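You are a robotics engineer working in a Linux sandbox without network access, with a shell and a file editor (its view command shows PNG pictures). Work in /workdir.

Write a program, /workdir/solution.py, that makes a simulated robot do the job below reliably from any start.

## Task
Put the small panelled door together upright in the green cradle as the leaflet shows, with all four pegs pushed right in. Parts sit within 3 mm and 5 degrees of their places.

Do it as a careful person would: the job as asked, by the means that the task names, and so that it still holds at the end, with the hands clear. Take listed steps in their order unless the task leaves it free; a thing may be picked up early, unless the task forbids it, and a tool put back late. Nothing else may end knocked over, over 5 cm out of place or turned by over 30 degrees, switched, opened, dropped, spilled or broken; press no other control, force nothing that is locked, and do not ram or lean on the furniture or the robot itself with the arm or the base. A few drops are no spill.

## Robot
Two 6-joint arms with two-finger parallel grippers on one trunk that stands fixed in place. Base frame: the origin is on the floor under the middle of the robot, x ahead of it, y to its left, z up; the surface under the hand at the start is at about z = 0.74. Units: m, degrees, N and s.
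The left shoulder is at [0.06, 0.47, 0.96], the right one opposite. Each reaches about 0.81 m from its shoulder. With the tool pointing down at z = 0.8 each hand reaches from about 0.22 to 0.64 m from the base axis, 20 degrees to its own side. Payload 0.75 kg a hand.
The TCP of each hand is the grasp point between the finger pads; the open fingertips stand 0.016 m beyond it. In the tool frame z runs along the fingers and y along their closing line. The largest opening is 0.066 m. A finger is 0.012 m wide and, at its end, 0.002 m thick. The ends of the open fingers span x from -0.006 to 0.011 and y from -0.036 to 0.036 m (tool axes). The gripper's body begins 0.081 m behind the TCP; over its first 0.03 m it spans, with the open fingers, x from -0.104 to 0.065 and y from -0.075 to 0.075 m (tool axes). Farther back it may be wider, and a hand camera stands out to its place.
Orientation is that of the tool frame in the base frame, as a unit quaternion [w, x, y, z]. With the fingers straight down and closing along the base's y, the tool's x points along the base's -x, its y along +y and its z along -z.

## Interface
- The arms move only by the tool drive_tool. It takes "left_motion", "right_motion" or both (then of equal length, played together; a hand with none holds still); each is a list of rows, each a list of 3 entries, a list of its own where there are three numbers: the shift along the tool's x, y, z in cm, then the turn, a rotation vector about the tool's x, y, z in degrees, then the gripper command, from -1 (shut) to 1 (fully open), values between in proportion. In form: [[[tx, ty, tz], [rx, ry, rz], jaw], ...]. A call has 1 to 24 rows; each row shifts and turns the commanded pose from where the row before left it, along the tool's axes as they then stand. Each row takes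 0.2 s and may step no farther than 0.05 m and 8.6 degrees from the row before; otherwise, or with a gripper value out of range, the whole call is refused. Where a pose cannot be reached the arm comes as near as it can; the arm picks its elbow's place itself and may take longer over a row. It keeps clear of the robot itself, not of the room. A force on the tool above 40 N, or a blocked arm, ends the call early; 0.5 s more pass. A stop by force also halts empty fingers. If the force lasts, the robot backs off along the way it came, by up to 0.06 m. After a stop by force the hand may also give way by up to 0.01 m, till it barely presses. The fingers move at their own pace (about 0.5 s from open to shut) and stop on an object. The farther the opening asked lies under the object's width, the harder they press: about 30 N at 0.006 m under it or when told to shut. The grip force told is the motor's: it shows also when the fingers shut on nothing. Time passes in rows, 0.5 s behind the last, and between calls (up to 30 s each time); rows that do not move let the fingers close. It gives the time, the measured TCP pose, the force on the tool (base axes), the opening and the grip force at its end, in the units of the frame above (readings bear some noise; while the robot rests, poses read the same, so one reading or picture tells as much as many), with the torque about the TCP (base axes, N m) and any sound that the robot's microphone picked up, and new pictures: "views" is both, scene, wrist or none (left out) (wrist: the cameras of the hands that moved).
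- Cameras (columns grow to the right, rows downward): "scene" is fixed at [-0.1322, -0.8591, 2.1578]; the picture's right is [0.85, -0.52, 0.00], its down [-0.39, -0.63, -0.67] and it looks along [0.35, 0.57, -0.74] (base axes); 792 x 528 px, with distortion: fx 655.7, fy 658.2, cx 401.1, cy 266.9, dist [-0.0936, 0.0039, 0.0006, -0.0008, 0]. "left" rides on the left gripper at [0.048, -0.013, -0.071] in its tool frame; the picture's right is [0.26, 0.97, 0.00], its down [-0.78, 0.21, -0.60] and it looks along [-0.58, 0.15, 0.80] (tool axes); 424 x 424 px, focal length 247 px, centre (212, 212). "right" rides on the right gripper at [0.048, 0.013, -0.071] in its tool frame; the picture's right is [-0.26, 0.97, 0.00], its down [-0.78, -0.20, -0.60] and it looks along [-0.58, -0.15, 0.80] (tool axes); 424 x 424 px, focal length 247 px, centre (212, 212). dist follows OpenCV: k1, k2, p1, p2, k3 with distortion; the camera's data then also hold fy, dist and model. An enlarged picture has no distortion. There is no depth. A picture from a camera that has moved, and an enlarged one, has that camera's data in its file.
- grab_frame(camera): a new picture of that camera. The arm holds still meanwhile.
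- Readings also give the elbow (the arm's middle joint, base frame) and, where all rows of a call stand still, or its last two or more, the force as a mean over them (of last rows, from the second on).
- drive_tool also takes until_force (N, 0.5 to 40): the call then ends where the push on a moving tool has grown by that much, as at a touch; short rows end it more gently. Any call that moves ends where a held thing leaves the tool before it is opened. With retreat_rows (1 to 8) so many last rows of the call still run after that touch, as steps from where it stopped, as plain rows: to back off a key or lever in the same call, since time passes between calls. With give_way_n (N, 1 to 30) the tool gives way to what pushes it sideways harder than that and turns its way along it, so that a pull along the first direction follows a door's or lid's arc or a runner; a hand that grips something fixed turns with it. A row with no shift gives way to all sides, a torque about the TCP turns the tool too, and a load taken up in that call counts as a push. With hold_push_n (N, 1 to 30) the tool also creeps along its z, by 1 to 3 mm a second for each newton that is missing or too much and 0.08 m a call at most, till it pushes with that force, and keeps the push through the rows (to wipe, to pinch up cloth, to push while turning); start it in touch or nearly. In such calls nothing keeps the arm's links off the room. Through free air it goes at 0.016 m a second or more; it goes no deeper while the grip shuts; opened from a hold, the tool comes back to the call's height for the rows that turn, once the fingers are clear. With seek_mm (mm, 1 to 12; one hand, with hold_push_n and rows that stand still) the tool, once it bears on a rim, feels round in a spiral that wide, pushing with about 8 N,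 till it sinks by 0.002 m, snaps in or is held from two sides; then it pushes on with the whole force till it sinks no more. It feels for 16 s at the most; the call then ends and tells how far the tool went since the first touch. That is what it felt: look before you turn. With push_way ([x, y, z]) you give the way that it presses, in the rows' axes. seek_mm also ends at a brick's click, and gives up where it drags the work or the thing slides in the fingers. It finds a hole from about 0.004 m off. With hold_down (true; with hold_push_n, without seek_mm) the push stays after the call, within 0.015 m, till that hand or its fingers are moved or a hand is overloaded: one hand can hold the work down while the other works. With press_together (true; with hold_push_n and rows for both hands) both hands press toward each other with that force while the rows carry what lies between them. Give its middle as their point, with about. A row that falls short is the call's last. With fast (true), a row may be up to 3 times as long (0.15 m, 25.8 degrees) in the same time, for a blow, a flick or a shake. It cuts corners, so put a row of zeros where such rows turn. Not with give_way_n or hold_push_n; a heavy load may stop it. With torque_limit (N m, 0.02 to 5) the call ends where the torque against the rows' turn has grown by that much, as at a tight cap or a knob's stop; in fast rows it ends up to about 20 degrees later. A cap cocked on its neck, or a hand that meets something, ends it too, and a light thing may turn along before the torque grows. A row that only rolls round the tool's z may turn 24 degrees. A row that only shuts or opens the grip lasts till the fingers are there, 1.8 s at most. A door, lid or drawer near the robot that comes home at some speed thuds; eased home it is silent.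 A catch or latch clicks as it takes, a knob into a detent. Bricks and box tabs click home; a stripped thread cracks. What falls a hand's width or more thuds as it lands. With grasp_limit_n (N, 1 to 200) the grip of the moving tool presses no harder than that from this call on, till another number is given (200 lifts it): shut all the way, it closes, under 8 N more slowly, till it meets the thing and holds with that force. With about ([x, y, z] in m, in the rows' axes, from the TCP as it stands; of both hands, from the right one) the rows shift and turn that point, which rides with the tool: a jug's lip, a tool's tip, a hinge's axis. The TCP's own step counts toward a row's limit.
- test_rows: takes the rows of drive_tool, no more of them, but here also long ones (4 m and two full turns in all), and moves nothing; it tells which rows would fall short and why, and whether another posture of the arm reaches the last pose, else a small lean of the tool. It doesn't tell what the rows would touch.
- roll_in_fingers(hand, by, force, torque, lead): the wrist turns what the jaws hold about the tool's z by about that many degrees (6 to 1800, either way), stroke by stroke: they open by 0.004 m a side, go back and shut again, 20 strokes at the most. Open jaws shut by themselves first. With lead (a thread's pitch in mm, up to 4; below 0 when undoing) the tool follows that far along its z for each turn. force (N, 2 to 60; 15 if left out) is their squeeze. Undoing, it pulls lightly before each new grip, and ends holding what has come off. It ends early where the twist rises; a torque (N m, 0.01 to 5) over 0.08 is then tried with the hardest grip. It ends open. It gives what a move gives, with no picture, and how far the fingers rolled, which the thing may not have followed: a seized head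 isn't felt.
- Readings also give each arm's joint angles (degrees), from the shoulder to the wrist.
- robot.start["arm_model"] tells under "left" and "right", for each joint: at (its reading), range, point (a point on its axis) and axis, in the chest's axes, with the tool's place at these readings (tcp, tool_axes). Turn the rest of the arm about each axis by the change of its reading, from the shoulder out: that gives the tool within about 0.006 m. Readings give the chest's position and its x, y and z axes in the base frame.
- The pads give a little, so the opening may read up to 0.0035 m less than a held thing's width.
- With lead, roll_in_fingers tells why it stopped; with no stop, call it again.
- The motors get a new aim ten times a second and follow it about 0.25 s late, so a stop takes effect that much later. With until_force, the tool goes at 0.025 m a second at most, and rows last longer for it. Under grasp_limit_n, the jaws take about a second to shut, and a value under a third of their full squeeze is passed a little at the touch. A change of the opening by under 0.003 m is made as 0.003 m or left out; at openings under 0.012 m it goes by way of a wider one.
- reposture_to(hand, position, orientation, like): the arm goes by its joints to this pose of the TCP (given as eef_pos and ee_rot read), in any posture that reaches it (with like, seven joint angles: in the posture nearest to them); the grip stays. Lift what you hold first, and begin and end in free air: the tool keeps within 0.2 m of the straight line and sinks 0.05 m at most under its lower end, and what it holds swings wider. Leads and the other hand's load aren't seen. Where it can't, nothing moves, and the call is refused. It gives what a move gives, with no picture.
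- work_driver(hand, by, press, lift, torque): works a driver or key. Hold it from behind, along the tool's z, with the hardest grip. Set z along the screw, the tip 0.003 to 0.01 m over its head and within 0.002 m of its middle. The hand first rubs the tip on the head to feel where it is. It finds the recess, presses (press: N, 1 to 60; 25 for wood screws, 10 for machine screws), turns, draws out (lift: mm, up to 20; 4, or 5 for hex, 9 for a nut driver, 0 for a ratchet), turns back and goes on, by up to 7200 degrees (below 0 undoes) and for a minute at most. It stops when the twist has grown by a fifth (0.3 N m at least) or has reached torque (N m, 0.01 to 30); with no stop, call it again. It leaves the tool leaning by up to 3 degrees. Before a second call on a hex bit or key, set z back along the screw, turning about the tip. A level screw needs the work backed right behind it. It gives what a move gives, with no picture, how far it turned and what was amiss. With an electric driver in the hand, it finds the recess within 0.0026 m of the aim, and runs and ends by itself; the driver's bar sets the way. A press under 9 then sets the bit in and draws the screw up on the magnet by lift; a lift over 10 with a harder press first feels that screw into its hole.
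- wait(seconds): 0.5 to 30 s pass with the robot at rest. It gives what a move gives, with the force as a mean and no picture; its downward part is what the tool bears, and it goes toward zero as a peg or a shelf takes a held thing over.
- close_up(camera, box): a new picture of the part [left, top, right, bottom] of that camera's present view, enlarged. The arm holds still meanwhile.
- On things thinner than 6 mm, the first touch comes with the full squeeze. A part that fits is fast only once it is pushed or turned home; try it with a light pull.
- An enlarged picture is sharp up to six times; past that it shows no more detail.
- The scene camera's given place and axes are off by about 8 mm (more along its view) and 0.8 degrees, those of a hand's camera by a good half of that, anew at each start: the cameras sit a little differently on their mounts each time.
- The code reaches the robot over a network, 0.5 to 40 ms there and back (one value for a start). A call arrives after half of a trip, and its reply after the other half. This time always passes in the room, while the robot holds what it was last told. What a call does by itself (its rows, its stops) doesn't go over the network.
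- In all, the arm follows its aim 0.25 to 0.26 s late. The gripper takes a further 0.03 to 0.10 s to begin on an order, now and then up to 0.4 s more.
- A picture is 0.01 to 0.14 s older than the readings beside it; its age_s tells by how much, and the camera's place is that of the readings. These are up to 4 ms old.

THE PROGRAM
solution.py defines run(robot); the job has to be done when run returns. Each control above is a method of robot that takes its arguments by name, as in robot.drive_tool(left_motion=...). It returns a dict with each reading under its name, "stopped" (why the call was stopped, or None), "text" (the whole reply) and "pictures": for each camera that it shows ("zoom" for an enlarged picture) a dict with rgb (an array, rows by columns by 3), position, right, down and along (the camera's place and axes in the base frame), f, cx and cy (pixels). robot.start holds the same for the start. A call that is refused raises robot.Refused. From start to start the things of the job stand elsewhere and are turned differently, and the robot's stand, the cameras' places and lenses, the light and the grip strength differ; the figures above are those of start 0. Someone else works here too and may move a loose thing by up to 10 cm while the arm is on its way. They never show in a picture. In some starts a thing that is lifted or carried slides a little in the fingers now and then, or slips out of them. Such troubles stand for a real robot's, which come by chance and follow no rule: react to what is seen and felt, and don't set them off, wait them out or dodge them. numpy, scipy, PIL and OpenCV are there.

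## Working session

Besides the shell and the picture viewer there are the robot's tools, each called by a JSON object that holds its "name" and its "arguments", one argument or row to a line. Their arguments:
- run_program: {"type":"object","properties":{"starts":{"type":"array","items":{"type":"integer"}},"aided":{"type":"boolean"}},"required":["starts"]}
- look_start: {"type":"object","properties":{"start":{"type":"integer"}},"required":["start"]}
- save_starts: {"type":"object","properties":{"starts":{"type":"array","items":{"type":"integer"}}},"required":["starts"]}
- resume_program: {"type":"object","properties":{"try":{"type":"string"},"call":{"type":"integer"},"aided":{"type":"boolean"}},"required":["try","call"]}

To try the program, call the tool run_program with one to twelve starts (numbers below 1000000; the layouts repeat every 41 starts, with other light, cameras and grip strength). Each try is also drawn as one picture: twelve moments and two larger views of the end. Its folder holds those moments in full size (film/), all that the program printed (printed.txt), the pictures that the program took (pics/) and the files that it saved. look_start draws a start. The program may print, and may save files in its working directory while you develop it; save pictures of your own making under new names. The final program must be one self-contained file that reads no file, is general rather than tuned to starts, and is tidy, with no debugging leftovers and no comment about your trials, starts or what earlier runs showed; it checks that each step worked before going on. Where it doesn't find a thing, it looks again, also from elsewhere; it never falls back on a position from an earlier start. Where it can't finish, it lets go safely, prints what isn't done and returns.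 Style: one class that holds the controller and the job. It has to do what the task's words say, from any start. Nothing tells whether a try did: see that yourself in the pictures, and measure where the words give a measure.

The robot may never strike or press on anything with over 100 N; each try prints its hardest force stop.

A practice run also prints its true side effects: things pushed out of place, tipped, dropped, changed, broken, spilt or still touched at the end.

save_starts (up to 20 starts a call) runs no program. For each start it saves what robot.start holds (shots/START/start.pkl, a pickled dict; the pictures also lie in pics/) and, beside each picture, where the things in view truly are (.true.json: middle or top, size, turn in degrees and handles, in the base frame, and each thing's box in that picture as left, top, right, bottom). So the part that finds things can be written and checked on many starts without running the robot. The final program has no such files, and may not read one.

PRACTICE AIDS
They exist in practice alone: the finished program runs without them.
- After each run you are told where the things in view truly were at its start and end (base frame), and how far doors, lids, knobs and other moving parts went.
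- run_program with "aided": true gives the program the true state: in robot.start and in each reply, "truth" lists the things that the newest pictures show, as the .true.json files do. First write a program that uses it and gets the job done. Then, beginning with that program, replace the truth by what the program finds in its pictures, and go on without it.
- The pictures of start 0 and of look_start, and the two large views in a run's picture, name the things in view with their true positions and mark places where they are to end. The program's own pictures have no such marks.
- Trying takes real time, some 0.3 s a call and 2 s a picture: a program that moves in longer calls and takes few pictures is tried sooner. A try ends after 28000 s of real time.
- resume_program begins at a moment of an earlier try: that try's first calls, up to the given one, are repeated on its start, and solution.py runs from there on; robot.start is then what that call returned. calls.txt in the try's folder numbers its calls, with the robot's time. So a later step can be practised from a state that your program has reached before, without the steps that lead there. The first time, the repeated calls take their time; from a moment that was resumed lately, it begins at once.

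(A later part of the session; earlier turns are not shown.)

```bash
cd /workdir/dev; cat src/g_plan.py src/h_hand.py
```

```text
    # ------------------------------------------------------------ choosing a grip

    @staticmethod
    def spins(part):
        """The turns about its upright after which a part looks the same."""
        return turn(Z, np.arange(0, 360, {'peg': 22.5, 'stile': 360}.get(part.kind, 180)))

    @staticmethod
    def flips(part):
        """The ways up in which a part looks the same."""
        middle = shift(*part.shape.middle)
        return middle @ turn(X, np.array([0, 180] if part.kind in ('panel', 'muntin') else [0])) @ inv(middle)

    def lift_height(self, part):
        """How far a part must rise to be free of its rack or its joints."""
        heights = np.arange(0, 200, 4.0)
        gaps = clearance(apply(shift(z=heights) @ part.pose, part.shape.hull), self.things([part]), 6)
        return heights[np.argmax(gaps >= 6)] + 4

    def rate(self, arm, part, tools, width, strokes, spare):
        """The costs of taking or leaving a part with given tool poses; infinite where that can't be done.

        The part must be able to make the strokes from there, and the fingers to open by spare on each side.
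        """
        costs, some, fixed = np.zeros(len(tools)), np.arange(len(tools)), self.things([part])
        room, gaps = np.full(len(tools), np.inf), np.full(len(tools), 8.0)
        stations = [(np.eye(4), shift(z=-back), width + 2 * spare) for back in (0, BACK_OFF / 2, BACK_OFF)]
        stations += [(stroke, np.eye(4), width) for stroke in strokes]
        for stroke, back, _ in stations:
            room[some] = np.minimum(room[some], self.headroom(arm, stroke @ tools[some] @ back))
            some = some[room[some] > 1]
        q = self.joints(arm, tools[some])
        costs[some] = (4 / (room[some] + 1) + abs(q[:, 3]) / 200 + (q[:, 5] / 200) ** 2
                       + (np.maximum(0, 55 - q[:, 2]) / 18) ** 2)
        for stroke, back, opening in stations:
            blocks = self.body(arm, self.joints(arm, stroke @ tools[some] @ back), opening, False)[:, :-1]
            gaps[some] = np.minimum(gaps[some], clearance(blocks, fixed, 8))
            some = some[gaps[some] > 0.8]
        return np.where((room > 1) & (gaps > 0.8), costs + 3 / (gaps + 0.5), np.inf)

    def rate_grips(self, arm, part, families, poses, strokes, spare, extra=0.0):
        """For every grip of a part: its cost at the best of some poses of the part, and that pose's number."""
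        costs = np.concatenate([
            self.rate(arm, part, (poses[:, None] @ family.tools).reshape(-1, 4, 4), family.width, strokes, spare)
            .reshape(len(poses), -1) for family in families], 1) + np.reshape(extra, (-1, 1))
        return costs.min(0), costs.argmin(0)

    def rate_taking(self, arm, part, families):
        """For every grip: the cost of taking a part with it, and the frame of the part that it then refers to."""
        if part.arm:
            costs = np.concatenate([np.full(len(family.tools), 0 if family is families[-1] and arm.part else np.inf)
                                    for family in families])
            return costs, np.tile(np.eye(4), (len(costs), 1, 1))
        twins = self.spins(part) if part.kind == 'peg' else self.flips(part)[:1 if part.pose[Z, Z] > 0.7 else 2]
        costs, best = self.rate_grips(arm, part, families, part.pose @ twins, [shift(z=self.lift_height(part))],
                                      TAKING_SPARE)
        return costs, twins[best]

    def rate_leaving(self, arm, step, families):
        """For every grip: the cost of fitting a part with it, the part's spin and the height of letting go."""
        part, spins = step.part, self.spins(step.part)
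        way = np.array([part.pose, step.seat()]) if step.engaged else step.seat() @ np.array(step.way)
        costs = []
        for lift in step.releases:
            leaving = way[-1] @ shift(z=lift)
            costs.append(self.rate_grips(arm, part, families, leaving @ spins, way[:-1] @ inv(leaving), LEAVING_SPARE))
        costs, spin = np.swapaxes(costs, 0, 1)
        costs = costs + np.sqrt(step.releases)[:, None] / 2
        best = costs.argmin(0)
        twins = spins[spin[best, np.arange(len(best))].astype(int)]
        tips = apply(twins @ np.concatenate([family.tools for family in families]), FINGERTIP)
        barred = np.concatenate([np.full(len(family.tools), step.width not in (None, family.width) and not step.engaged)
                                 for family in families])
        costs = np.where(barred, np.inf, costs.min(0)) + (norm(tips[:, :2]) / 35) ** 2 + abs(tips[:, Z]) / 60
        return costs, twins, np.array(step.releases)[best]

    def plan(self, step, whim):
        """Chooses who takes a part and who fits it, with which grips, and where it changes hands.

        Random costs of up to whim vary the choice. A plan without a twin only moves the part to a better place.
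        """
        part, families = step.part, list(GRIPS[step.part.kind])
        if part.arm:
            about = motion(self.random.normal(size=(20, 6)) * six(0.7, 0.5))
            families.append(Bag(tools=inv(part.arm.grip) @ about, width=part.arm.width, costs=np.ones(len(about))))
        tools = np.concatenate([family.tools for family in families])
        widths = np.concatenate([np.full(len(family.tools), family.width) for family in families])
        own = np.concatenate([family.costs for family in families]) + self.random.uniform(0, whim, len(tools))
        leaving = [self.rate_leaving(arm, step, families) for arm in self.arms]
        taking = [(np.zeros(len(tools)), last) if step.engaged else self.rate_taking(arm, part, families)
                  for arm, (_, last, _) in zip(self.arms, leaving)]
        plans = []
        for arm, (take, first), (leave, last, lift) in zip(self.arms, taking, leaving):
            k = np.argmin(take + own + leave)
            plans.append(Bag(cost=take[k] + own[k] + leave[k], holds=[(arm, first[k] @ tools[k], widths[k])],
                             twin=last[k] @ inv(first[k]), lift=lift[k]))
            k = np.argmin(take + own)
            plans.append(Bag(cost=np.inf if step.engaged else take[k] + own[k] + DETOUR_COST, twin=None,
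                             holds=[(arm, first[k] @ tools[k], widths[k])]))
        for giver, (take, first), (leave, last, lift) in zip(self.arms, taking, leaving[::-1]):
            hope = (take + own).min() + (leave + own).min() + HANDOVER_COST
            if part.kind != 'peg' and not step.engaged and hope < min(plan.cost for plan in plans):
                cost, i, j, meeting = self.plan_meeting(giver, part, tools, widths, take + own, leave + own)
                plans.append(Bag(cost=cost + HANDOVER_COST, meeting=meeting @ inv(first[i]),
                                 twin=last[j] @ inv(first[i]), lift=lift[j],
                                 holds=[(giver, first[i] @ tools[i], widths[i]),
                                        (self.other(giver), first[i] @ tools[j], widths[j])]))
        best = min(plans, key=lambda plan: plan.cost)
        ensure(np.isfinite(best.cost), f'no hand can get a grip on the {part.kind}')
        return best

    def plan_meeting(self, giver, part, tools, widths, take, leave):
        """The cheapest pair of grips that two hands can have on a part at once, and a pose to meet at."""
        taker = self.other(giver)
        givers, takers = (np.argsort(costs)[:min(count, np.isfinite(costs).sum())]
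                          for costs, count in ((take, 700), (leave, 24)))

        def hands(arm, some):
            blocks = np.array([hand_blocks(arm.side, width + 2 * TAKING_SPARE) for width in widths[some]])
            return np.concatenate([np.einsum('nij,nbcj->nbci', poses[:, :3, :3], blocks) + poses[:, None, None, :3, 3]
                                   for poses in (tools[some], tools[some] @ shift(z=-BACK_OFF))], 1)

        giving = hands(giver, givers)
        gaps = np.array([clearance(giving, taking, 40) for taking in hands(taker, takers)]).T
        pairs = np.where(gaps > 12, take[givers, None] + leave[takers] + 60 / (gaps + 1), np.inf)
        keep = np.argsort(pairs.min(1))[:120]
        givers, pairs, count, fixed = givers[keep], pairs[keep], 700, self.things([part])
        places = self.random.normal((-135, apply(self.base, (350, 0, 0))[Y], 220), (40, 60, 55), (count, 3))
        leans = self.random.normal(0, 18, (2, count)) * self.random.choice((1, 1, 3), count)
        meetings = (shift(*places.T) @ turn(X, leans[0]) @ turn(Y, leans[1])
                    @ turn(Z, self.random.uniform(0, 360, count)) @ shift(*-part.shape.middle))
        exposure = np.where(clearance(apply(meetings, part.shape.hull), fixed, 30) < 30, np.inf,
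                            ((places[:, X] + 100) / 60) ** 2 + places[:, Z] / 200 + norm(leans.T) / 60)
        strain = []
        for arm, some in ((giver, givers), (taker, takers)):
            poses = meetings @ tools[some, None]
            room = np.minimum(self.headroom(arm, poses), self.headroom(arm, poses @ shift(z=-60)))
            roll = abs(self.joints(arm, poses)[..., 5])
            strain.append(np.where(room > 3, 12 / np.maximum(room, 1) + roll / 300, np.inf))
        costs = (pairs[..., None] + strain[0][:, None] + strain[1] + exposure).reshape(-1, count)
        for k in np.argsort(costs.min(0))[:min(250, np.isfinite(costs.min(0)).sum())]:
            i, j = np.unravel_index(costs[:, k].argmin(), pairs.shape)
            bodies = [self.body(arm, self.joints(arm, meetings[k] @ tools[n] @ shift(z=np.array([0, -60]))),
                                widths[n] + 2 * TAKING_SPARE, False)
                      for arm, n in ((giver, givers[i]), (taker, takers[j]))]
            if (clearance(np.concatenate(bodies), fixed, 25).min() >= 25
                    and clearance(bodies[0], bodies[1][0], 12).min() >= 12):
                return costs[:, k].min(), givers[i], takers[j], meetings[k]
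        return np.inf, 0, 0, np.eye(4)

    # ------------------------------------------------------------ taking, handing over and letting go

    def stand_off(self, arm, tool, width, part):
        """Goes to a place in front of a grip, as far back and with the fingers as wide open as there is room for."""
        narrow, fixed = width + 2 * TAKING_SPARE, self.things([part])
        for back, opening in ((70, FULL_OPENING), (45, FULL_OPENING), (60, narrow), (BACK_OFF, narrow)):
            tools = tool @ shift(z=np.linspace(-back, -BACK_OFF, 3))
            q = self.joints(arm, tools)
            if (self.headroom(arm, tools).min() > 1 and clearance(self.body(arm, q, narrow), fixed, 4).min() >= 4
                    and clearance(self.body(arm, q[:1], opening), self.things(), 10)[0] >= 10):
                break
        self.set_jaw(arm, opening)
        ensure(self.move(arm, q[0]), f'there is no way to the {part.kind}')

    def take(self, arm, part, grip, width):
        """Looks at a part, closes in, shuts the fingers on it and checks that they hold it."""
        self.stand_off(arm, part.pose @ grip, width, part)
        if part.arm:
            self.suspect(part)
        ensure(self.sees(arm, [part], apply(part.pose @ grip, FINGERTIP), 90), f'the {part.kind} is not in its place')
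        opening = width + 2 * (LEAVING_SPARE if part.fitted else TAKING_SPARE)
        self.set_jaw(arm, opening)
        goal, arm.width = part.pose @ grip, width
        for back, pace in ((BACK_OFF * 0.7, 8), (0, 3)):
            self.glide(arm, goal @ shift(z=-back), pace)
            self.settle(arm, goal @ shift(z=-back), six(1.5 if back else 0.8, 0.6), FINGERTIP, 2 if back else 4)
        tips = self.tool(arm) @ shift(*FINGERTIP)
        misfit = twist_of(inv(tips) @ goal @ shift(*FINGERTIP))
        if norm(misfit[:3]) < 4:
            self.set_jaw(arm, 0)
        if not width - 3.5 < arm.opening < width + 1.5:
            self.back_off(arm, opening)
            self.suspect(part)
            raise Setback(f'the fingers missed the {part.kind}')
        if part.arm:
            part.arm.part = None
        self.touched |= part.fitted
        part.arm, arm.part, part.fitted = arm, part, False
        seated = shift(*FINGERTIP) @ motion(misfit * [1, 0, 1, 0, 1, 0]) @ shift(*-FINGERTIP)
        self.place_part(part, self.tool(arm) @ seated @ inv(grip), six(0.01, 0.01))
        self.loosen([part], six((0.8, 0.4, 0.8), (0.8, 0.8, 0.6)), tips)

    def back_off(self, arm, opening):
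        self.set_jaw(arm, opening)
        self.glide(arm, self.tool(arm) @ shift(z=-BACK_OFF), 3)

    def let_go(self, arm):
        if arm.part:
            arm.part.arm, arm.part = None, None
        self.back_off(arm, arm.width + 2 * LEAVING_SPARE)

    def fetch(self, step, plan):
        """Brings a part into the hand that is to fit it."""
        part, arm = step.part, plan.holds[0][0]
        if not part.arm:
            heights = self.lift_height(part) + np.array([16, 8, 0])
            self.take(arm, part, *plan.holds[0][1:])
            if not step.engaged:
                goals = shift(z=heights) @ self.tool(arm)
                self.glide(arm, goals[np.argmax(np.append(self.headroom(arm, goals[:-1]) > 1, True))], 3, touching=True)
        if len(plan.holds) > 1:
            ensure(self.move(arm, self.joints(arm, plan.meeting @ inv(arm.grip))), 'the hands cannot meet')
            self.take(plan.holds[1][0], part, *plan.holds[1][1:])
            self.back_off(arm, arm.width + 2 * TAKING_SPARE)
            self.park(arm)
        if plan.twin is not None:
            self.relabel(part, inv(plan.twin))

    def put_down(self, arm):
        """Lays the held part on a free place of the board, near its middle."""
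        part, count = arm.part, 4000
        step = {'peg': 15, 'panel': 180}.get(part.kind, 90)
        x, y = self.random.normal((-110, apply(self.base, (350, 0, 0))[Y]), (30, 110), (count, 2)).T
        poses = (shift(x, y) @ turn(Z, self.random.uniform(0, 360, count))
                 @ turn(X, step * self.random.integers(0, 24, count)) @ lying(part.shape))
        poses[:, Z, 3] -= apply(poses, part.shape.hull)[..., Z].min((1, 2))
        hulls, fixed = apply(poses, part.shape.hull), self.things([part])
        free = (clearance(hulls, fixed[fixed[..., Z].max(1) > 1], 18) >= 18) & (hulls[..., X].min((1, 2)) > -215)
        lifts = 1 + self.random.exponential(8, count)
        tools = shift(z=lifts) @ poses @ inv(arm.grip)
        costs = np.full(count, np.inf)
        costs[free] = self.rate(arm, part, tools[free], arm.width, [shift(z=30)], LEAVING_SPARE)
        k = np.argmin(costs + lifts / 2 + norm(np.column_stack([x - x.mean(), y - y.mean()])) / 40)
        ensure(np.isfinite(costs[k]) and self.move(arm, self.joints(arm, shift(z=30) @ tools[k])),
               f'there is no room to put the {part.kind} down')
        self.glide(arm, tools[k], 3)
        self.let_go(arm)
        self.place_part(part, poses[k], six(3, 3))

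    # ------------------------------------------------------------ fitting

    def watch(self, arm, spots, heading, dip, poses):
        """Sends the free hand to where it sees spots and stays clear of the held part going through poses."""
        tools = np.array(poses) @ inv(arm.grip)
        swept = self.body(arm, self.joints(arm, np.concatenate([tools, tools[-1:] @ shift(z=-BACK_OFF)])))
        ensure(self.face(self.other(arm), spots[:1] * 2 + spots, heading, dip, keep_clear=list(swept)),
               'the free hand cannot get a view of the joint')
        self.spots = spots

    def inspect(self, arm, field=70):
        """Lets the cameras measure the held part against those that it is to meet; tells whether they see it."""
        focus = [arm.part, *self.mates]
        if arm.part.kind in ('panel', 'top rail'):
            self.look(arm, self.spots[:1], field, focus)
        return self.sees(self.other(arm), focus, self.spots, field)

    def steer(self, arm, pose, tolerance, lead=ORIGIN, pace=3.0, rounds=3):
        """Leads the held part to a pose, with most care for its point lead."""
        goal, point = pose @ inv(arm.grip), apply(arm.grip, lead)
        if abs(self.error(self.tool(arm), goal, point) / tolerance).max() > 5:
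            self.glide(arm, goal, pace, point)
        self.settle(arm, goal, tolerance, point, rounds)

    def sweep(self, arm, lead, reach, way):
        """Rubs the held part to and fro with the wrist, which has the least friction, while the arm presses on."""
        slopes = self.slopes(arm, apply(arm.grip, lead))
        weights = 1 / six(np.where(way, 3, 0.3), np.where(way, 0.2, 0.8))
        phase = np.linspace(0, 2 * np.pi, 21)[1:, None]
        beats = self.random.permutation([1, 2, 3])[[0, 1, 2, 2, 2, 2]]
        wanted = reach * np.sin(phase * beats) * self.random.choice((-1, 1), 6)
        turns = np.linalg.lstsq(np.vstack([slopes[:, 3:] * weights[:, None], np.eye(3)]),
                                np.vstack([(wanted * weights).T, np.zeros((3, len(phase)))]), rcond=None)[0].T
        turns += np.tanh(turns / 0.05) * arm.slack[3:, 2]
        self.send(arm, arm.aim + np.pad(turns, ((0, 0), (3, 0))))

    def enter(self, arm, rim, reach=0, lead=ORIGIN, way=(0, 0, -1), tries=3, guided=False, care=0.5):
        """Presses the held part lightly where it would stand on a rim, and feels about until it sinks in.

        The pose at the rim is given by a function. A guided part is already in its joint and needs no aiming.
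        """
        way = np.array(way, float)
        tolerance = six(np.where(way, 1.2, care), 0.4)

        def depth():
            return (apply(arm.part.pose, lead) - apply(rim(), lead)) @ way

        for attempt in range(tries):
            if attempt:
                self.steer(arm, shift(*-2.5 * way) @ rim(), 2 * tolerance, lead, rounds=1)
                self.inspect(arm)
            if depth() >= 1.5:
                return
            if attempt or not guided:
                self.steer(arm, shift(*-2 * way) @ rim(), tolerance, lead, rounds=1 if guided else 3)
                self.note('hover', arm, rim(), lead)
            goal, point = shift(*3.5 * way) @ rim() @ inv(arm.grip), apply(arm.grip, lead)
            if depth() < -6 or guided and not attempt:
                self.glide(arm, goal, 2, point, True)
            else:
                self.nudge(arm, goal, tolerance, point, True)
            self.note('press', arm, rim(), lead)
            if 0.3 < depth() < 1.5:
                self.nudge(arm, shift(*way) @ goal, tolerance, point, True)
                self.note('press', arm, rim(), lead)
            for growth in (0.7, 1, 1.5):
                if depth() < 1.5 and np.any(reach):
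                    self.sweep(arm, lead, reach * growth, way)
                    self.note('sweep', arm, rim(), lead)
            if depth() >= 1.5:
                return
        raise Setback(f'the {arm.part.kind} does not go into its joint')

    def approach(self, arm, step, spots, heading, dip):
        """Brings the held part close to its joint in two stages, measuring it at each."""
        part, grip = arm.part, arm.grip
        way = [part.pose, step.seat()] if step.engaged else step.seat() @ np.array(step.way)
        self.watch(arm, spots, heading, dip, way)
        if not step.engaged:
            self.suspect(part)
            ensure(self.inspect(arm, 110), f'the {part.kind} is not to be seen in the hand')
            ensure(not self.turn_round(part, self.other(arm).views, SURE_MARGIN), f'the {part.kind} is the wrong way round')
            slid = twist_of(shift(*-FINGERTIP) @ arm.grip @ inv(grip) @ shift(*FINGERTIP))
            ensure(abs(slid / six(4, 4)).max() < 1, f'the {part.kind} slid in the fingers')
            self.steer(arm, step.seat() @ step.way[1], six(1.5, 0.5))
        ensure(self.inspect(arm), f'the {part.kind} is not to be seen in the hand')

    def lower(self, arm, pose, slack):
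        """Takes the held part the rest of the way and checks that it is within slack of there."""
        self.steer(arm, pose, six(np.where(abs(pose[:3, Z]) > 0.5, 0.8, 3), 1), pace=1.5, rounds=2)
        self.note('lowered', arm, pose, ORIGIN)
        self.touched = True
        self.inspect(arm)
        ensure((inv(pose) @ arm.part.pose)[Z, 3] < slack, f'the {arm.part.kind} sticks in its joint')

    def aim_to_drop(self, arm, pose, lead):
        """Holds the part right over its joint, so that it falls in when it is let go."""
        tolerance = six((0.35, 0.45, 1.5), (0.3, 0.5, 0.4))
        for _ in range(3):
            self.steer(arm, pose(), tolerance, lead, 1.5, 4)
            self.touched = True
            self.inspect(arm)
            self.note('aimed', arm, pose(), lead)
            if abs(self.error(arm.part.pose, pose(), lead) / tolerance).max() < 1.3:
                return

    def withdraw(self, arm, step):
        """Takes the held part back out along the way that it came."""
        height = (inv(step.seat()) @ arm.part.pose)[Z, 3]
        for way in step.way[::-1]:
            if way[Z, 3] > height - 2:
                self.steer(arm, step.seat() @ way, six(2, 1), rounds=1)
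        self.touched = True

    def note(self, *a):
        pass
```

```bash
cd /workdir/dev; cat src/i_job.py; cat tail.py x5.py x7.py t_mock.py scan.py
```

```text
    # ------------------------------------------------------------ the joints of the door

    def fit_bottom_rail(self, arm, step, lift):
        side = self.other(arm).side
        self.approach(arm, step, [(0, 120 * side, 50), (0, -110 * side, 50)], 60, 35)
        if lift > 9:
            self.aim_to_drop(arm, step.at(0.2, 0, lift), ORIGIN)
        else:
            self.enter(arm, step.at(0.5, 0, 9), six((0.8, 1.2, 0), (0, 0, 0.3)))
            self.lower(arm, step.seat() @ shift(z=lift), 8 - lift)

    def fit_stile(self, arm, step, lift):
        """Slips the slot over the rail's tenon, past the rail's shoulder and the cradle's back, into the pocket."""
        side, reach = step.side, six((1.2, 0.3, 0), 0)
        self.approach(arm, step, [(0, HOLE_Y * side, 80)], 65, 20)
        self.enter(arm, step.at(-0.1 * side, 1.8, 44), reach)
        self.enter(arm, step.at(-0.6 * side, 1.8, 39), reach, guided=True)
        self.enter(arm, step.at(0.5 * side, -0.7, 9), six((1.2, 1.2, 0), 0), guided=True)
        self.lower(arm, step.seat() @ shift(z=lift), 5)

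    def fit_peg(self, arm, step, lift):
        reach, way = six((0, 1, 1), 0), (1, 0, 0)
        self.approach(arm, step, [apply(step.seat(), (0, 0, 26))], 65, 30)
        self.enter(arm, step.at(0, 0, 17.5), reach, way=way)
        self.enter(arm, step.at(0, 0, 11.5), reach, way=way, guided=True)
        for push in (1.5, 3, 4.5):
            self.lower(arm, step.seat() @ shift(z=lift - push), push + 5)
            if self.offset(step)[Z] < 0.8:
                break

    def fit_muntin(self, arm, step, lift):
        self.approach(arm, step, [(0, 0, 84)], 55, 25)
        self.enter(arm, step.at(0, 0, 8.4), six((1.2, 0, 0), 0))
        self.steer(arm, step.seat() @ shift(z=3), six((2, 0.4, 2), 0.6), pace=1.5)
        self.lower(arm, step.seat() @ shift(z=lift), 3)

    def fit_dark_panel(self, arm, step, lift):
        """Stands the panel in the rail's groove, leans it to leave room for a finger and slides its toe home.

        Let go, it rights itself into the stile's groove.
        """
        out, stile = np.array([0, step.side, 0]), step.mates[0]
        heel, toe = -22.35 * out, 22.35 * out
        self.approach(arm, step, [(0, 70 * step.side, 84)], 55, 25)
        if step.engaged:
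            self.enter(arm, step.at(0, -8.5 * step.side, 1), six((1.2, 0, 0), 0), toe + [0, 0, 140], out)
            self.steer(arm, step.seat() @ shift(z=lift), six((2, 0.6, 1), 0.6), pace=1.5)
            return
        self.enter(arm, step.at(0, -20 * step.side, 8.5), six((1.2, 0, 0), (0, 0, 0.8)))
        self.steer(arm, step.seat() @ step.way[2], six(1.5, 1), heel, 2)
        bias = np.sign(apply(inv(step.seat()) @ stile.pose, (0, -18, 40))[X])
        for aside in (bias / 2, -bias / 2, bias, -bias):
            entry = step.seat() @ shift(1.5 * aside) @ step.way[3]
            self.steer(arm, shift(*-7 * out) @ entry, six((1.2, 1.5, 1.2), 1), toe, 2, 2)
            self.note(f'lean {aside}', arm, entry, toe)
            self.glide(arm, entry @ inv(arm.grip), 1, apply(arm.grip, toe), True)
            self.note('slid', arm, entry, toe)
            self.inspect(arm)
            if apply(inv(stile.pose) @ arm.part.pose, toe)[Y] > -16.5:
                self.steer(arm, step.seat() @ step.way[-1], six((2, 0.5, 1), (0.6, 0.5, 1)), heel, 1.5)
                self.note('final', arm, step.seat() @ step.way[-1], heel)
                return
        raise Setback("the dark panel does not go into the stile's groove")

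    def fit_light_panel(self, arm, step, lift):
        """Threads the panel from above between its neighbours, into the muntin's groove and down to the rail's."""
        muntin, foot = step.mates[0], [(0, 40 * step.side, 88)]

        def rim(height):
            aside = apply(muntin.pose, (0, 0, 137))[X] - step.seat()[X, 3]
            return shift(aside) @ step.seat() @ shift(z=height)

        if step.engaged:
            self.approach(arm, step, foot, 55, 25)
        else:
            self.approach(arm, step, [(0, 20 * step.side, 215)], 60, 30)
            self.enter(arm, lambda: rim(145.5), tries=6, care=(1, 0.4, 0))
            self.enter(arm, lambda: rim(137.5), tries=8, care=(0.35, 1, 0))
            self.steer(arm, step.seat() @ shift(z=max(16, lift + 3)), six(1.5, 0.5))
            self.note('down', arm, step.seat() @ shift(z=max(16, lift + 3)), ORIGIN)
            self.watch(arm, foot, 55, 25, [arm.part.pose, step.seat() @ shift(z=lift)])
            ensure(self.inspect(arm), 'the light panel is not to be seen in the hand')
        if lift > 9:
            self.aim_to_drop(arm, step.at(0, 0, lift), np.array([0, 22.35 * step.side, 0]))
        else:
            self.enter(arm, step.at(0, 0, 8.5), six((1.2, 0, 0), (0, 0, 1)))
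            self.lower(arm, step.seat() @ shift(z=lift), 8 - lift)

    def fit_top_rail(self, arm, step, lift):
        """Lowers the rail aslant, one tenon after the other, and then levels it over the panels."""
        side, end = self.other(arm).side, np.array([0, HOLE_Y, 0])

        def slanted(y, z):
            return lambda: step.seat() @ shift(0, y, 36 + z) @ turn(X, 3.5)

        self.approach(arm, step, [(0, 100 * side, 246), (0, -100 * side, 246)], 70, 25)
        if not step.engaged:
            self.enter(arm, slanted(3, 7.6), lead=-end, tries=8, care=(0.3, 1.5, 0))
            self.steer(arm, slanted(3, -1)(), six((1.5, 1, 1), 0.5), -end)
            self.steer(arm, slanted(-1.8, -2.5)(), six(1, 0.5), end)
            self.note('shifted', arm, slanted(-1.8, -2.5)(), end)
            self.inspect(arm)
            self.enter(arm, slanted(-1.8, -5.4), lead=end, tries=8, care=(0.3, 1, 0))
            self.steer(arm, step.seat() @ shift(z=11), six(1, 0.4), pace=2)
            self.note('level', arm, step.seat() @ shift(z=11), ORIGIN)
            self.inspect(arm)
        self.enter(arm, step.at(0, 0, 7), six((1.5, 0, 0), (0, 0, 0.5)))
        self.lower(arm, step.seat() @ shift(z=lift), 3)

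    # ------------------------------------------------------------ the job

    def steps(self, panels):
        """The leaflet's steps in its order, given the panels from dark to light.

        A step's seat is a function, as it follows the parts that it rests on; its way is given from the seat.
        """
        cradle, rail, top, far_stile, near_stile, muntin = self.parts[1:7]
        stiles, pegs, names = {-1: far_stile, 1: near_stile}, iter(self.parts[:10:-1]), {-1: 'right', 1: 'left'}
        dark, light = (dict(zip((-1, 1), sorted(pair, key=lambda part: part.number))) for pair in (panels[:2], panels[2:]))

        def step(name, part, fit, seat, way, releases=(0,), side=0, mates=(), width=None):
            return Bag(name=f'{names.get(side, "")} {name}'.strip(), part=part, fit=fit, seat=seat, way=way,
                       releases=releases, side=side, mates=mates, width=width, engaged=False, repairs=4,
                       at=lambda x, y, z: lambda: seat() @ shift(x, y, z))

        def level(pose, height):
            return shift(pose[X, 3], pose[Y, 3], height) @ turn(Z, np.degrees(np.arctan2(-pose[X, Y], pose[Y, Y])))

        def on_rail(y, z):
            return level(rail.pose @ shift(y=y), z)

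        def along(part, y, z):
            """Where a point of a part lies along the bottom rail."""
            return apply(inv(rail.pose) @ part.pose, (0, y, z))[Y]

        def between_stiles():
            return on_rail((along(stiles[1], 0, 40) + along(stiles[-1], 0, 40)) / 2, 71.6)

        def across_stiles():
            right, left = (apply(stiles[side].pose, (0, 0, 205)) for side in (-1, 1))
            heading = np.degrees(np.arctan2(right[X] - left[X], left[Y] - right[Y]))
            return shift(*(left + right)[:2] / 2, 210) @ turn(Z, heading)

        def stile(side):
            return step('stile', stiles[side], self.fit_stile, lambda: on_rail(HOLE_Y * side, 36) @ turn(Z, 90 - 90 * side),
                        [shift(-28 * side, 2, 58), shift(0, 2, 49), shift()], (0, 3), side)

        def peg(name, side, height):
            return step(name, next(pegs), self.fit_peg,
                        lambda: stiles[side].pose @ turn(Z, 90 - 90 * side) @ shift(9, 0, height) @ turn(Y, -90),
                        [shift(z=36), shift(z=24), shift()], side=side, mates=[stiles[side]])

        def dark_panel(side):
            leans = shift(y=-22.35 * side) @ turn(X, np.array([7, 10]) * side) @ shift(y=22.35 * side)
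            way = [shift(-24, -20 * side, 24), shift(0, -20 * side, 14), shift(0, -20 * side, 0.4),
                   shift(0, -4 * side, 0.4) @ leans[0], shift(z=0.2) @ leans[1]]
            return step('dark panel', dark[side], self.fit_dark_panel,
                        lambda: on_rail(along(stiles[side], -31.6, 40), 71.5), way, (0,), side, [stiles[side]], 44.7)

        def light_panel(side):
            def seat():
                return on_rail((along(muntin, 6 * side, 140) + along(dark[side], -22.35 * side, 140)) / 2, 71.5)
            return step('light panel', light[side], self.fit_light_panel, seat,
                        [shift(-24, 0, 160), shift(z=152), shift(z=70), shift()], (5, 7, 12, 18, 23, 27, 31), side,
                        [muntin, dark[side]], 44.7)

        slant = turn(X, 3.5)
        return [step('bottom rail', rail, self.fit_bottom_rail, lambda: level(cradle.pose, 36),
                     [shift(-28, 0, 40), shift(-2.5, 0, 24), shift()], (2, 4, 6, 12, 17, 21)),
                stile(-1), stile(1), peg('lower peg', -1, 22), peg('lower peg', 1, 22),
                step('muntin', muntin, self.fit_muntin, between_stiles, [shift(-28, 0, 24), shift(z=14), shift()], (0, 2)),
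                dark_panel(-1), dark_panel(1), light_panel(-1), light_panel(1),
                step('top rail', top, self.fit_top_rail, across_stiles,
                     [shift(-28, 3, 58) @ slant, shift(0, 3, 49) @ slant, shift()], (0, 3), mates=list(stiles.values())),
                peg('upper peg', -1, 192), peg('upper peg', 1, 192)]

    def offset(self, step):
        """How a part's middle is shifted and turned from its place, in the axes of that place."""
        middle = shift(*step.part.shape.middle)
        return twist_of(inv(step.seat() @ middle) @ step.part.pose @ middle)

    def is_within(self, step, limits):
        part = step.part
        return not part.arm and not part.lost and abs(self.offset(step) / limits[part.kind]).max() < 1

    def take_stock(self, step, again):
        """Finds out where a step's part is, and whether it is in its joint already."""
        part = step.part
        for arm in self.arms:
            if not arm.part and not arm.jaw:
                self.let_go(arm)
        if part.lost or not part.arm and (again or part.fitted) and not self.examine(part, mates=step.mates):
            self.find(part, step.seat())
        twins = (self.flips(part)[:, None] @ self.spins(part)).reshape(-1, 4, 4)
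        self.relabel(part, twins[norm(twist_of(inv(step.seat()) @ part.pose @ twins)[:, 3:]).argmin()])
        part.fitted = step.engaged = self.is_within(step, ENGAGED)

    def attempt(self, step, number):
        """Tries once to bring a part home from wherever it is; the third try may pull it out of its joint again."""
        part, self.mates = step.part, step.mates
        self.take_stock(step, number)
        if self.is_within(step, HOME):
            return
        plan = self.plan(step, min(number, 3))
        self.fetch(step, plan)
        arm = part.arm
        if plan.twin is None:
            self.put_down(arm)
            raise Setback(f'the {part.kind} lies badly for fitting')
        ensure(step.engaged or self.move(arm, self.joints(arm, step.seat() @ step.way[0] @ inv(arm.grip))),
               f'there is no way to carry the {part.kind}')
        try:
            step.fit(arm, step, plan.lift)
        except Setback:
            if arm.part and step.engaged and number < 2:
                self.let_go(arm)
            elif arm.part:
                self.withdraw(arm, step)
            raise
        self.let_go(arm)
        part.fitted = self.touched = True
        self.place_part(part, step.seat(), 2 * PLAY[part.kind])
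        ensure(self.sees(self.other(arm), [part, *step.mates], self.spots) and self.is_within(step, HOME),
               f'the {part.kind} did not settle in its place')

    def do(self, step, attempts):
        """Tries a step several times and ends with empty hands; tells whether it is done."""
        for number in range(attempts):
            try:
                self.attempt(step, number)
                return True
            except Setback as trouble:
                print(f'{step.name}: {trouble}')
        self.empty_hands()
        return False

    def empty_hands(self):
        for arm, _ in itertools.product(self.arms, range(3)):
            with contextlib.suppress(Setback):
                if arm.part:
                    self.put_down(arm)
                elif not arm.jaw:
                    self.let_go(arm)

    def repair(self, steps):
        """Looks again at parts that seem to have left their places, and puts them back."""
        for step in steps:
            if step.repairs and not self.is_within(step, HOME):
                step.repairs -= 1
                self.do(step, 2)

    def assemble(self, steps):
        for number, step in enumerate(steps):
            for _ in range(3):
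                self.repair(steps[:number])
                if self.do(step, 5):
                    break
            else:
                return
        for _ in range(3):
            for step in steps[::-1]:
                if step.part.kind == 'peg':
                    self.suspect(step.part)
                    self.examine(step.part, mates=step.mates)
            if all(self.is_within(step, HOME) for step in steps):
                return
            self.repair(steps[::-1])

    def work(self):
        """Does the whole job, leaves the hands empty and clear, and says how it went."""
        try:
            self.clear_the_view()
            ensure(self.locate_kit(), 'the kit is nowhere to be seen')
            views = [view for arm in self.arms for view in self.survey(arm)]
            panels = [part for part in self.parts if part.kind == 'panel']
            steps = self.steps(sorted(panels, key=lambda part: self.shade(part, views)))
        except Setback as trouble:
            print(f'Nothing is done: {trouble}.')
            return
        self.assemble(steps)
        for arm in self.arms:
            with contextlib.suppress(Setback):
                self.park(arm)
        missing = [step.name for step in steps if not self.is_within(step, HOME)]
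        print('Not in place: ' + ', '.join(missing) + '.' if missing else 'The door is together and pegged.')


def run(robot):
    DoorBuilder(robot).work()


# ================= development harness =================
import pickle, time, os, sys
from PIL import Image
np.set_printoptions(precision=2, suppress=True, linewidth=220)
DEG = np.array([1, 1, 1, 57.296, 57.296, 57.296])


class Spy:
    def __init__(s, robot):
        s.robot = robot; s.start = robot.start; s.Refused = robot.Refused; s.n = 0; s.pics = 0; s.last = robot.start; s.truth = robot.start.get('truth'); s.log = []
    def __getattr__(s, name):
        f = getattr(s.robot, name)
        def call(**kw):
            r = f(**kw); s.n += 1
            if 't' in r: s.last = r
            if r.get('truth'): s.truth = r['truth']
            if r.get('stopped') or 'short' in r['text']: print('  !!', s.n, name, r.get('stopped'), [l for l in r['text'].split('\n') if not l.startswith(('left_', 'right_', 'chest', 't:'))])
            elif name in ('drive_tool', 'reposture_to', 'wait'):
                extra = [l for l in r['text'].split('\n') if l.strip() and not l.startswith(('left_', 'right_', 'chest', 't:')) and 'joints allow' not in l]
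                if extra: print('  ..', s.n, name, extra)
            return r
        return call


def overlay(d, view, camera, scale=2):
    im = cv2.resize(view.rgb, None, fx=scale, fy=scale, interpolation=cv2.INTER_CUBIC)
    poses = np.array([p.pose for p in d.parts]); m = DoorBuilder.marks(d, view, camera, poses, None, 5)
    if len(m.owner):
        T = inv(camera) @ poses[m.owner]
        uv = (project(view, np.einsum('nij,nj->ni', T[:, :3, :3], m.points) + T[:, :3, 3]) + .5) * scale - .5
        for u in uv: cv2.circle(im, tuple((u * 16).round().astype(int).tolist()), 12, (0, 255, 255), -1, cv2.LINE_AA, 4)
    if view.name != 'scene' and (camera[:3, 1][2] > 0): im = im[::-1, ::-1]
    return im


class Dev(DoorBuilder):
    verbose = 1
    keep = False
    last_fit = None
    def __init__(s, robot):
        super().__init__(Spy(robot)); s.t0 = time.time(); s.moves = []; s.nlook = 0
    def say(s, *a): print(f'[{s.robot.n} t={s.robot.last.get("t", 0):.0f} r={time.time() - s.t0:.0f}]', *a, flush=True)
    def state(s): return {k: v for k, v in s.__dict__.items() if k not in ('robot', 't0', 'moves', 'last_fit')}
    def checkpoint(s, name):
        s.keep_time()
        pickle.dump((s.robot.n, s.state()), open(f'ck_{name}.pk', 'wb')); pickle.dump(s.moves, open('moves.pk', 'wb')); s.say('CHECKPOINT', name)
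    def restore(s, path):
        s.robot.n, st = pickle.load(open(path, 'rb')); s.__dict__.update(st)
        for p in s.parts: p.shape = SHAPES[p.kind]
        s.parts[1].fitted = True
        for k, p in enumerate(s.parts): p.number = k
        for p in s.parts[2:]:
            if abs(p.pose[0, 3]) < 15 and abs(p.pose[1, 3]) < 130 and not p.arm: p.fitted = True
        for a in s.arms:
            if not hasattr(a, 'drift'): a.drift = np.zeros(6); a.slack = SLACK.copy(); a.slack_spread = np.eye(4) * SLACK_DOUBT[:, None] ** 2
        s.read(s.robot.start)
    def keep_time(s): s.read(s.robot.wait(seconds=0.5))
    def learn_slack(s, arm, start, aim, way):
        s.moves.append((arm.name, start.copy(), aim.copy(), arm.q.copy(), way.copy(), 0, WEIGHTS[arm.part.kind] if arm.part else 0, s.aim_for(arm, arm.q, way)))
        super().learn_slack(arm, start, aim, way)
    def route(s, arm, goal, margin, count):
        t = time.time(); r = super().route(arm, goal, margin, count)
        if time.time() - t > 3:
            s.say(f'slow route {time.time() - t:.1f}s', arm.name, margin, None if r is None else len(r))
            pickle.dump((s.state(), arm.name, goal, margin), open(f'route{s.robot.n:04d}_{margin:.0f}.pk', 'wb'))
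        return r
    def fit(s, views, reported, camera, doubt):
        t = time.time()
        if s.keep:
            for v in views: v.maps = {}
            pickle.dump((s.state(), [Bag(**{k: x for k, x in v.__dict__.items() if k != 'image'}) for v in views], reported, camera, doubt), open(f'fit{s.robot.n:04d}.pk', 'wb'))
        r = super().fit(views, reported, camera, doubt)
        if s.last_fit is None or s.last_fit[0] is not views: s.last_fit = [views, reported, r, camera, 0]
        s.last_fit[4] += 1
        return r
    def adopt(s, r):
        s.last_fit[2] = r; super().adopt(r)
    def look(s, arm, *a, **k):
        f = (k.get('focus') or [None])[0]; was = f and f.pose; t = time.time(); camera = s.tool(arm) @ s.lens(arm)
        ok = super().look(arm, *a, **k); views, reported, r, _, dt = s.last_fit
        if r.quality:
            cam = r.poses[-1]
            if s.verbose: s.say('look', arm.name, ok, f'q={r.quality:.2f} n={dt} dt={time.time() - t:.1f} cam', twist_of(inv(camera) @ cam) * DEG, 'weak', {f'{p.kind}{i}': round(float(p.support), 2) for i, p in enumerate(s.parts) if p.support is not None and p.support < 0.55},
                                *(['\n        focus', f.support and round(f.support, 2), s.error(was, f.pose) * DEG, 'sd', np.sqrt(np.diag(s.spread[f.slots, f.slots])) * DEG] if f else []))
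            Image.fromarray(np.hstack([overlay(s, v, cam @ inv(reported) @ v.reported) for v in views])).save(f'L{s.robot.n:04d}.jpg', quality=88)
        else: s.say('look blind')
        return ok
    def note(s, tag, arm, pose, lead):
        s.say('   ', tag, s.error(pose, arm.part.pose, np.array(lead, float)) * DEG, 'F', np.array(s.robot.last[arm.name + '_force']), 'w', round(arm.opening, 1))
    def plan(s, part, step):
        t = time.time(); p = super().plan(part, step)
        if p is None: s.say('NO PLAN', part.kind)
        else: s.say('plan', part.kind, f'cost {p.cost:.1f} lift {p.lift} dt={time.time() - t:.1f}', [(a.name, w, apply(g, FINGERTIP).round(), g[:3, 2]) for a, g, w in p.holds], None if p.meeting is None else twist_of(p.meeting) * DEG)
        return p
    def move(s, arm, *a, **k):
        ok = super().move(arm, *a, **k)
        if not ok: s.say('MOVE FAILED', arm.name, a, arm.q)
        return ok
    def take(s, arm, part, grip, width):
        ok = super().take(arm, part, grip, width)
        s.say('take', arm.name, part.kind, ok, 'support', part.support, 'opening', arm.opening, ok and twist_of(shift(*-FINGERTIP) @ arm.grip @ grip @ shift(*FINGERTIP)) * DEG)
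        return ok
    def truth(s, part=None):
        """compares centres of parts with the truth, relative to the board"""
        T = s.robot.truth or []
        for t in T + (s.robot.start.get('truth') or []):
            if 'kit board' in t['name'] and not hasattr(s, 'origin'): s.origin = np.array(t['centre']) * 1000 + [50, 0, 0]; s.origin[2] = 759
        out = []
        for p in ([part] if part else s.parts[1:]):
            c = apply(p.pose, (p.shape.hull.reshape(-1, 3).min(0) + p.shape.hull.reshape(-1, 3).max(0)) / 2)
            cand = [t for t in T if p.kind in t['name'] and 'board' not in t['name']]
            if not cand or not hasattr(s, 'origin'): continue
            t = min(cand, key=lambda t: norm(np.array(t['centre']) * 1000 - s.origin - c)); tc = np.array(t['centre']) * 1000 - s.origin
            out.append(f"{p.kind} true {tc} yaw {t['yaw']} tilt {t['tilt']} est-true {c - tc} rot {(twist_of(p.pose) * DEG)[3:]}")
        return '\n      '.join(out)

def run(robot):
    d = Dev(robot); d.restore(CK)
    for k, step in enumerate(d.steps()):
        if k < FIRST: continue
        if k > LAST: break
        ok = d.do(step); d.say('STEP', k, ok, d.truth(step.part))
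        d.checkpoint(f'{k}' if ok else 'fail')
        if not ok: break
    d.keep_time()

def run(robot):
    d = Dev(robot)
    d.clear_the_view()
    d.say('kit', d.locate_kit(), twist_of(inv(d.base)) * DEG)
    for arm in d.arms:
        d.say('survey', d.survey(arm), arm.model * np.r_[DEG, np.ones(6), DEG])
    d.say(d.truth())
    d.checkpoint('survey')
    for k, step in enumerate(d.steps()):
        ok = d.do(step); d.say('STEP', k, ok, d.truth(step.part))
        d.checkpoint(f'{k}' if ok else 'fail')
        if not ok: break
    else:
        for arm in d.arms: d.park(arm)
    d.picture('scene')
    d.keep_time()
import sys
exec(open('/workdir/dev/sol.py').read()); exec(open('/workdir/dev/tail.py').read())
st = pickle.load(open('/workdir/shots/0/start.pkl', 'rb'))
class Mock(DoorBuilder):
    verbose = 0
    def __init__(s, cx, cy, seed):
        super().__init__(Bag(start=st)); s.base = inv(shift(cx, cy, 759)); s.t = 0; s.random = np.random.default_rng(seed); s.pics = 0; s.calls = 0
        for a in s.arms:
            a.slack = a.slack * 0; a.model[6:12] = s.random.normal(0, 2, 6); a.q = a.aim = s.rest_joints(a); a.in_step = True; a.sightings = [0] * 7
    def learn_slack(s, *a): pass
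    def send(s, arm, aims, **o):
        aims = np.array(aims); s.t += 0.5 + 0.2 * len(aims); s.calls += 1
        fixed = np.concatenate([s.things(), s.body(s.other(arm))])
        g = clearance(s.body(arm, aims, loaded=False)[:, 2:], fixed, 3).min()
        if g < 1: print('      TOUCH', arm.name, round(g, 1), sys._getframe(2).f_code.co_name, sys._getframe(3).f_code.co_name, sys._getframe(4).f_code.co_name)
        room = np.minimum(aims - JOINT_LOW, JOINT_HIGH - aims).min(0)
        if room.min() < -0.5: print('      LIMIT', arm.name, room, sys._getframe(2).f_code.co_name, sys._getframe(3).f_code.co_name, sys._getframe(4).f_code.co_name)
        arm.aim = arm.q = aims[-1]
        arm.opening = arm.jaw or s.width - 0.7
        if arm.part: arm.part.pose = s.tool(arm) @ arm.grip
        return True
    def take(s, arm, part, grip, width):
        s.width = width; return super().take(arm, part, grip, width)
    def look(s, arm, spots=(), field=70, wide=True, focus=()):
        s.pics += 1 + len(spots)
        view = Bag(f=WRIST_FOCUS, centre=np.array([212., 212]), size=np.array([424, 424]), name=arm.name)
        m = s.marks(view, s.tool(arm) @ s.lens(arm), np.array([p.pose for p in s.parts])); n = np.bincount(m.owner, minlength=15)
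        for p in s.parts: p.support = 1.0 if n[p.number] >= (3 if len(spots) else 10) else None
        if focus and focus[0].support is None: print('      UNSEEN', arm.name, focus[0].kind, n[focus[0].number], sys._getframe(1).f_code.co_name)
        return True
    def viewpoint(s, *a, **k):
        q = super().viewpoint(*a, **k)
        if q is None: print('      NO VIEWPOINT', a[0].name, a[1:4])
        return q
    def move(s, arm, *a, **k):
        t = time.time(); ok = super().move(arm, *a, **k)
        if not ok or time.time() - t > 5: print('      MOVE', ok, arm.name, f'{time.time() - t:.1f}s', sys._getframe(1).f_code.co_name)
        return ok
    def plan(s, part, step):
        t = time.time(); p = super().plan(part, step)
        s.info = 'NO PLAN' if p is None else f'cost {p.cost:.1f} lift {p.lift} dt={time.time() - t:.1f} ' + ' '.join(f'{a.name} {w} {apply(step.seat() @ p.twin @ g, FINGERTIP).round()} {(p.twin @ g)[:3, 2]}' for a, g, w in p.holds)
        return p
if __name__ == '__main__':
    for arg in sys.argv[1:]:
        cx, cy, seed = map(int, arg.split(','))
        d = Mock(cx, cy, seed); print('LAYOUT', arg)
        for k, step in enumerate(d.steps()):
            t, t0 = time.time(), d.t; ok = d.do(step)
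            print(f'  {k} {step.part.kind} {"ok" if ok else "FAILED"} sim {d.t - t0:.0f} cpu {time.time() - t:.0f}', d.info, flush=True)
            if not ok:
                for a in d.arms: a.part = None; a.q = a.aim = d.rest_joints(a)
                step.part.arm = None; step.part.pose = step.seat(); step.part.fitted = True
        print('  total', d.t, d.calls, d.pics)
import sys,re,glob
import numpy as np
for f in sys.argv[1:]:
    L=[l.rstrip() for l in open(f+'/printed.txt') if 'joints allow' not in l or '!!' in l or l.count('"')>2 or l.count("', ")>0]
    print('==',f); step=[]; n=0
    for i,l in enumerate(L):
        if '!!' in l or '  .. ' in l or 'FAILED' in l or 'NO PLAN' in l or 'slow route' in l or 'blind' in l or 'False' in l or 'Error' in l or 'Traceback' in l or 'FIND' in l: print('   ',l[:230])
        m=re.match(r'\s+focus (\S+) \[(.*?)\]',l)
        if m:
            v=np.array(m.group(2).split(),float)
            if (abs(v[:3]).max()>3 or abs(v[3:]).max()>3): print('   ',L[i-1][:120],'|',l.strip()[:80])
        m=re.search(r'look \w+ True q=(\S+) n=\d+ dt=\S+ cam \[(.*?)\]',l)
        if m and n>0:
            v=np.array(m.group(2).split(),float)
            if float(m.group(1))<0.7 or abs(v[:3]).max()>2.5: print('    cam?',l[:150])
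        m=re.search(r'\]     (hover|press|sweep|slid|bear)',l)
        if m: step.append(m.group(1)[0])
        m=re.search(r't=(\d+).*STEP (\d+) (\w+)',l)
        if 'CHECKPOINT survey' in l: n=1
        if m: print(f'  step {m.group(2)} t={m.group(1)} {m.group(3)}',''.join(step), re.findall(r'est-true (\[.*?\])',l)); step=[]
```

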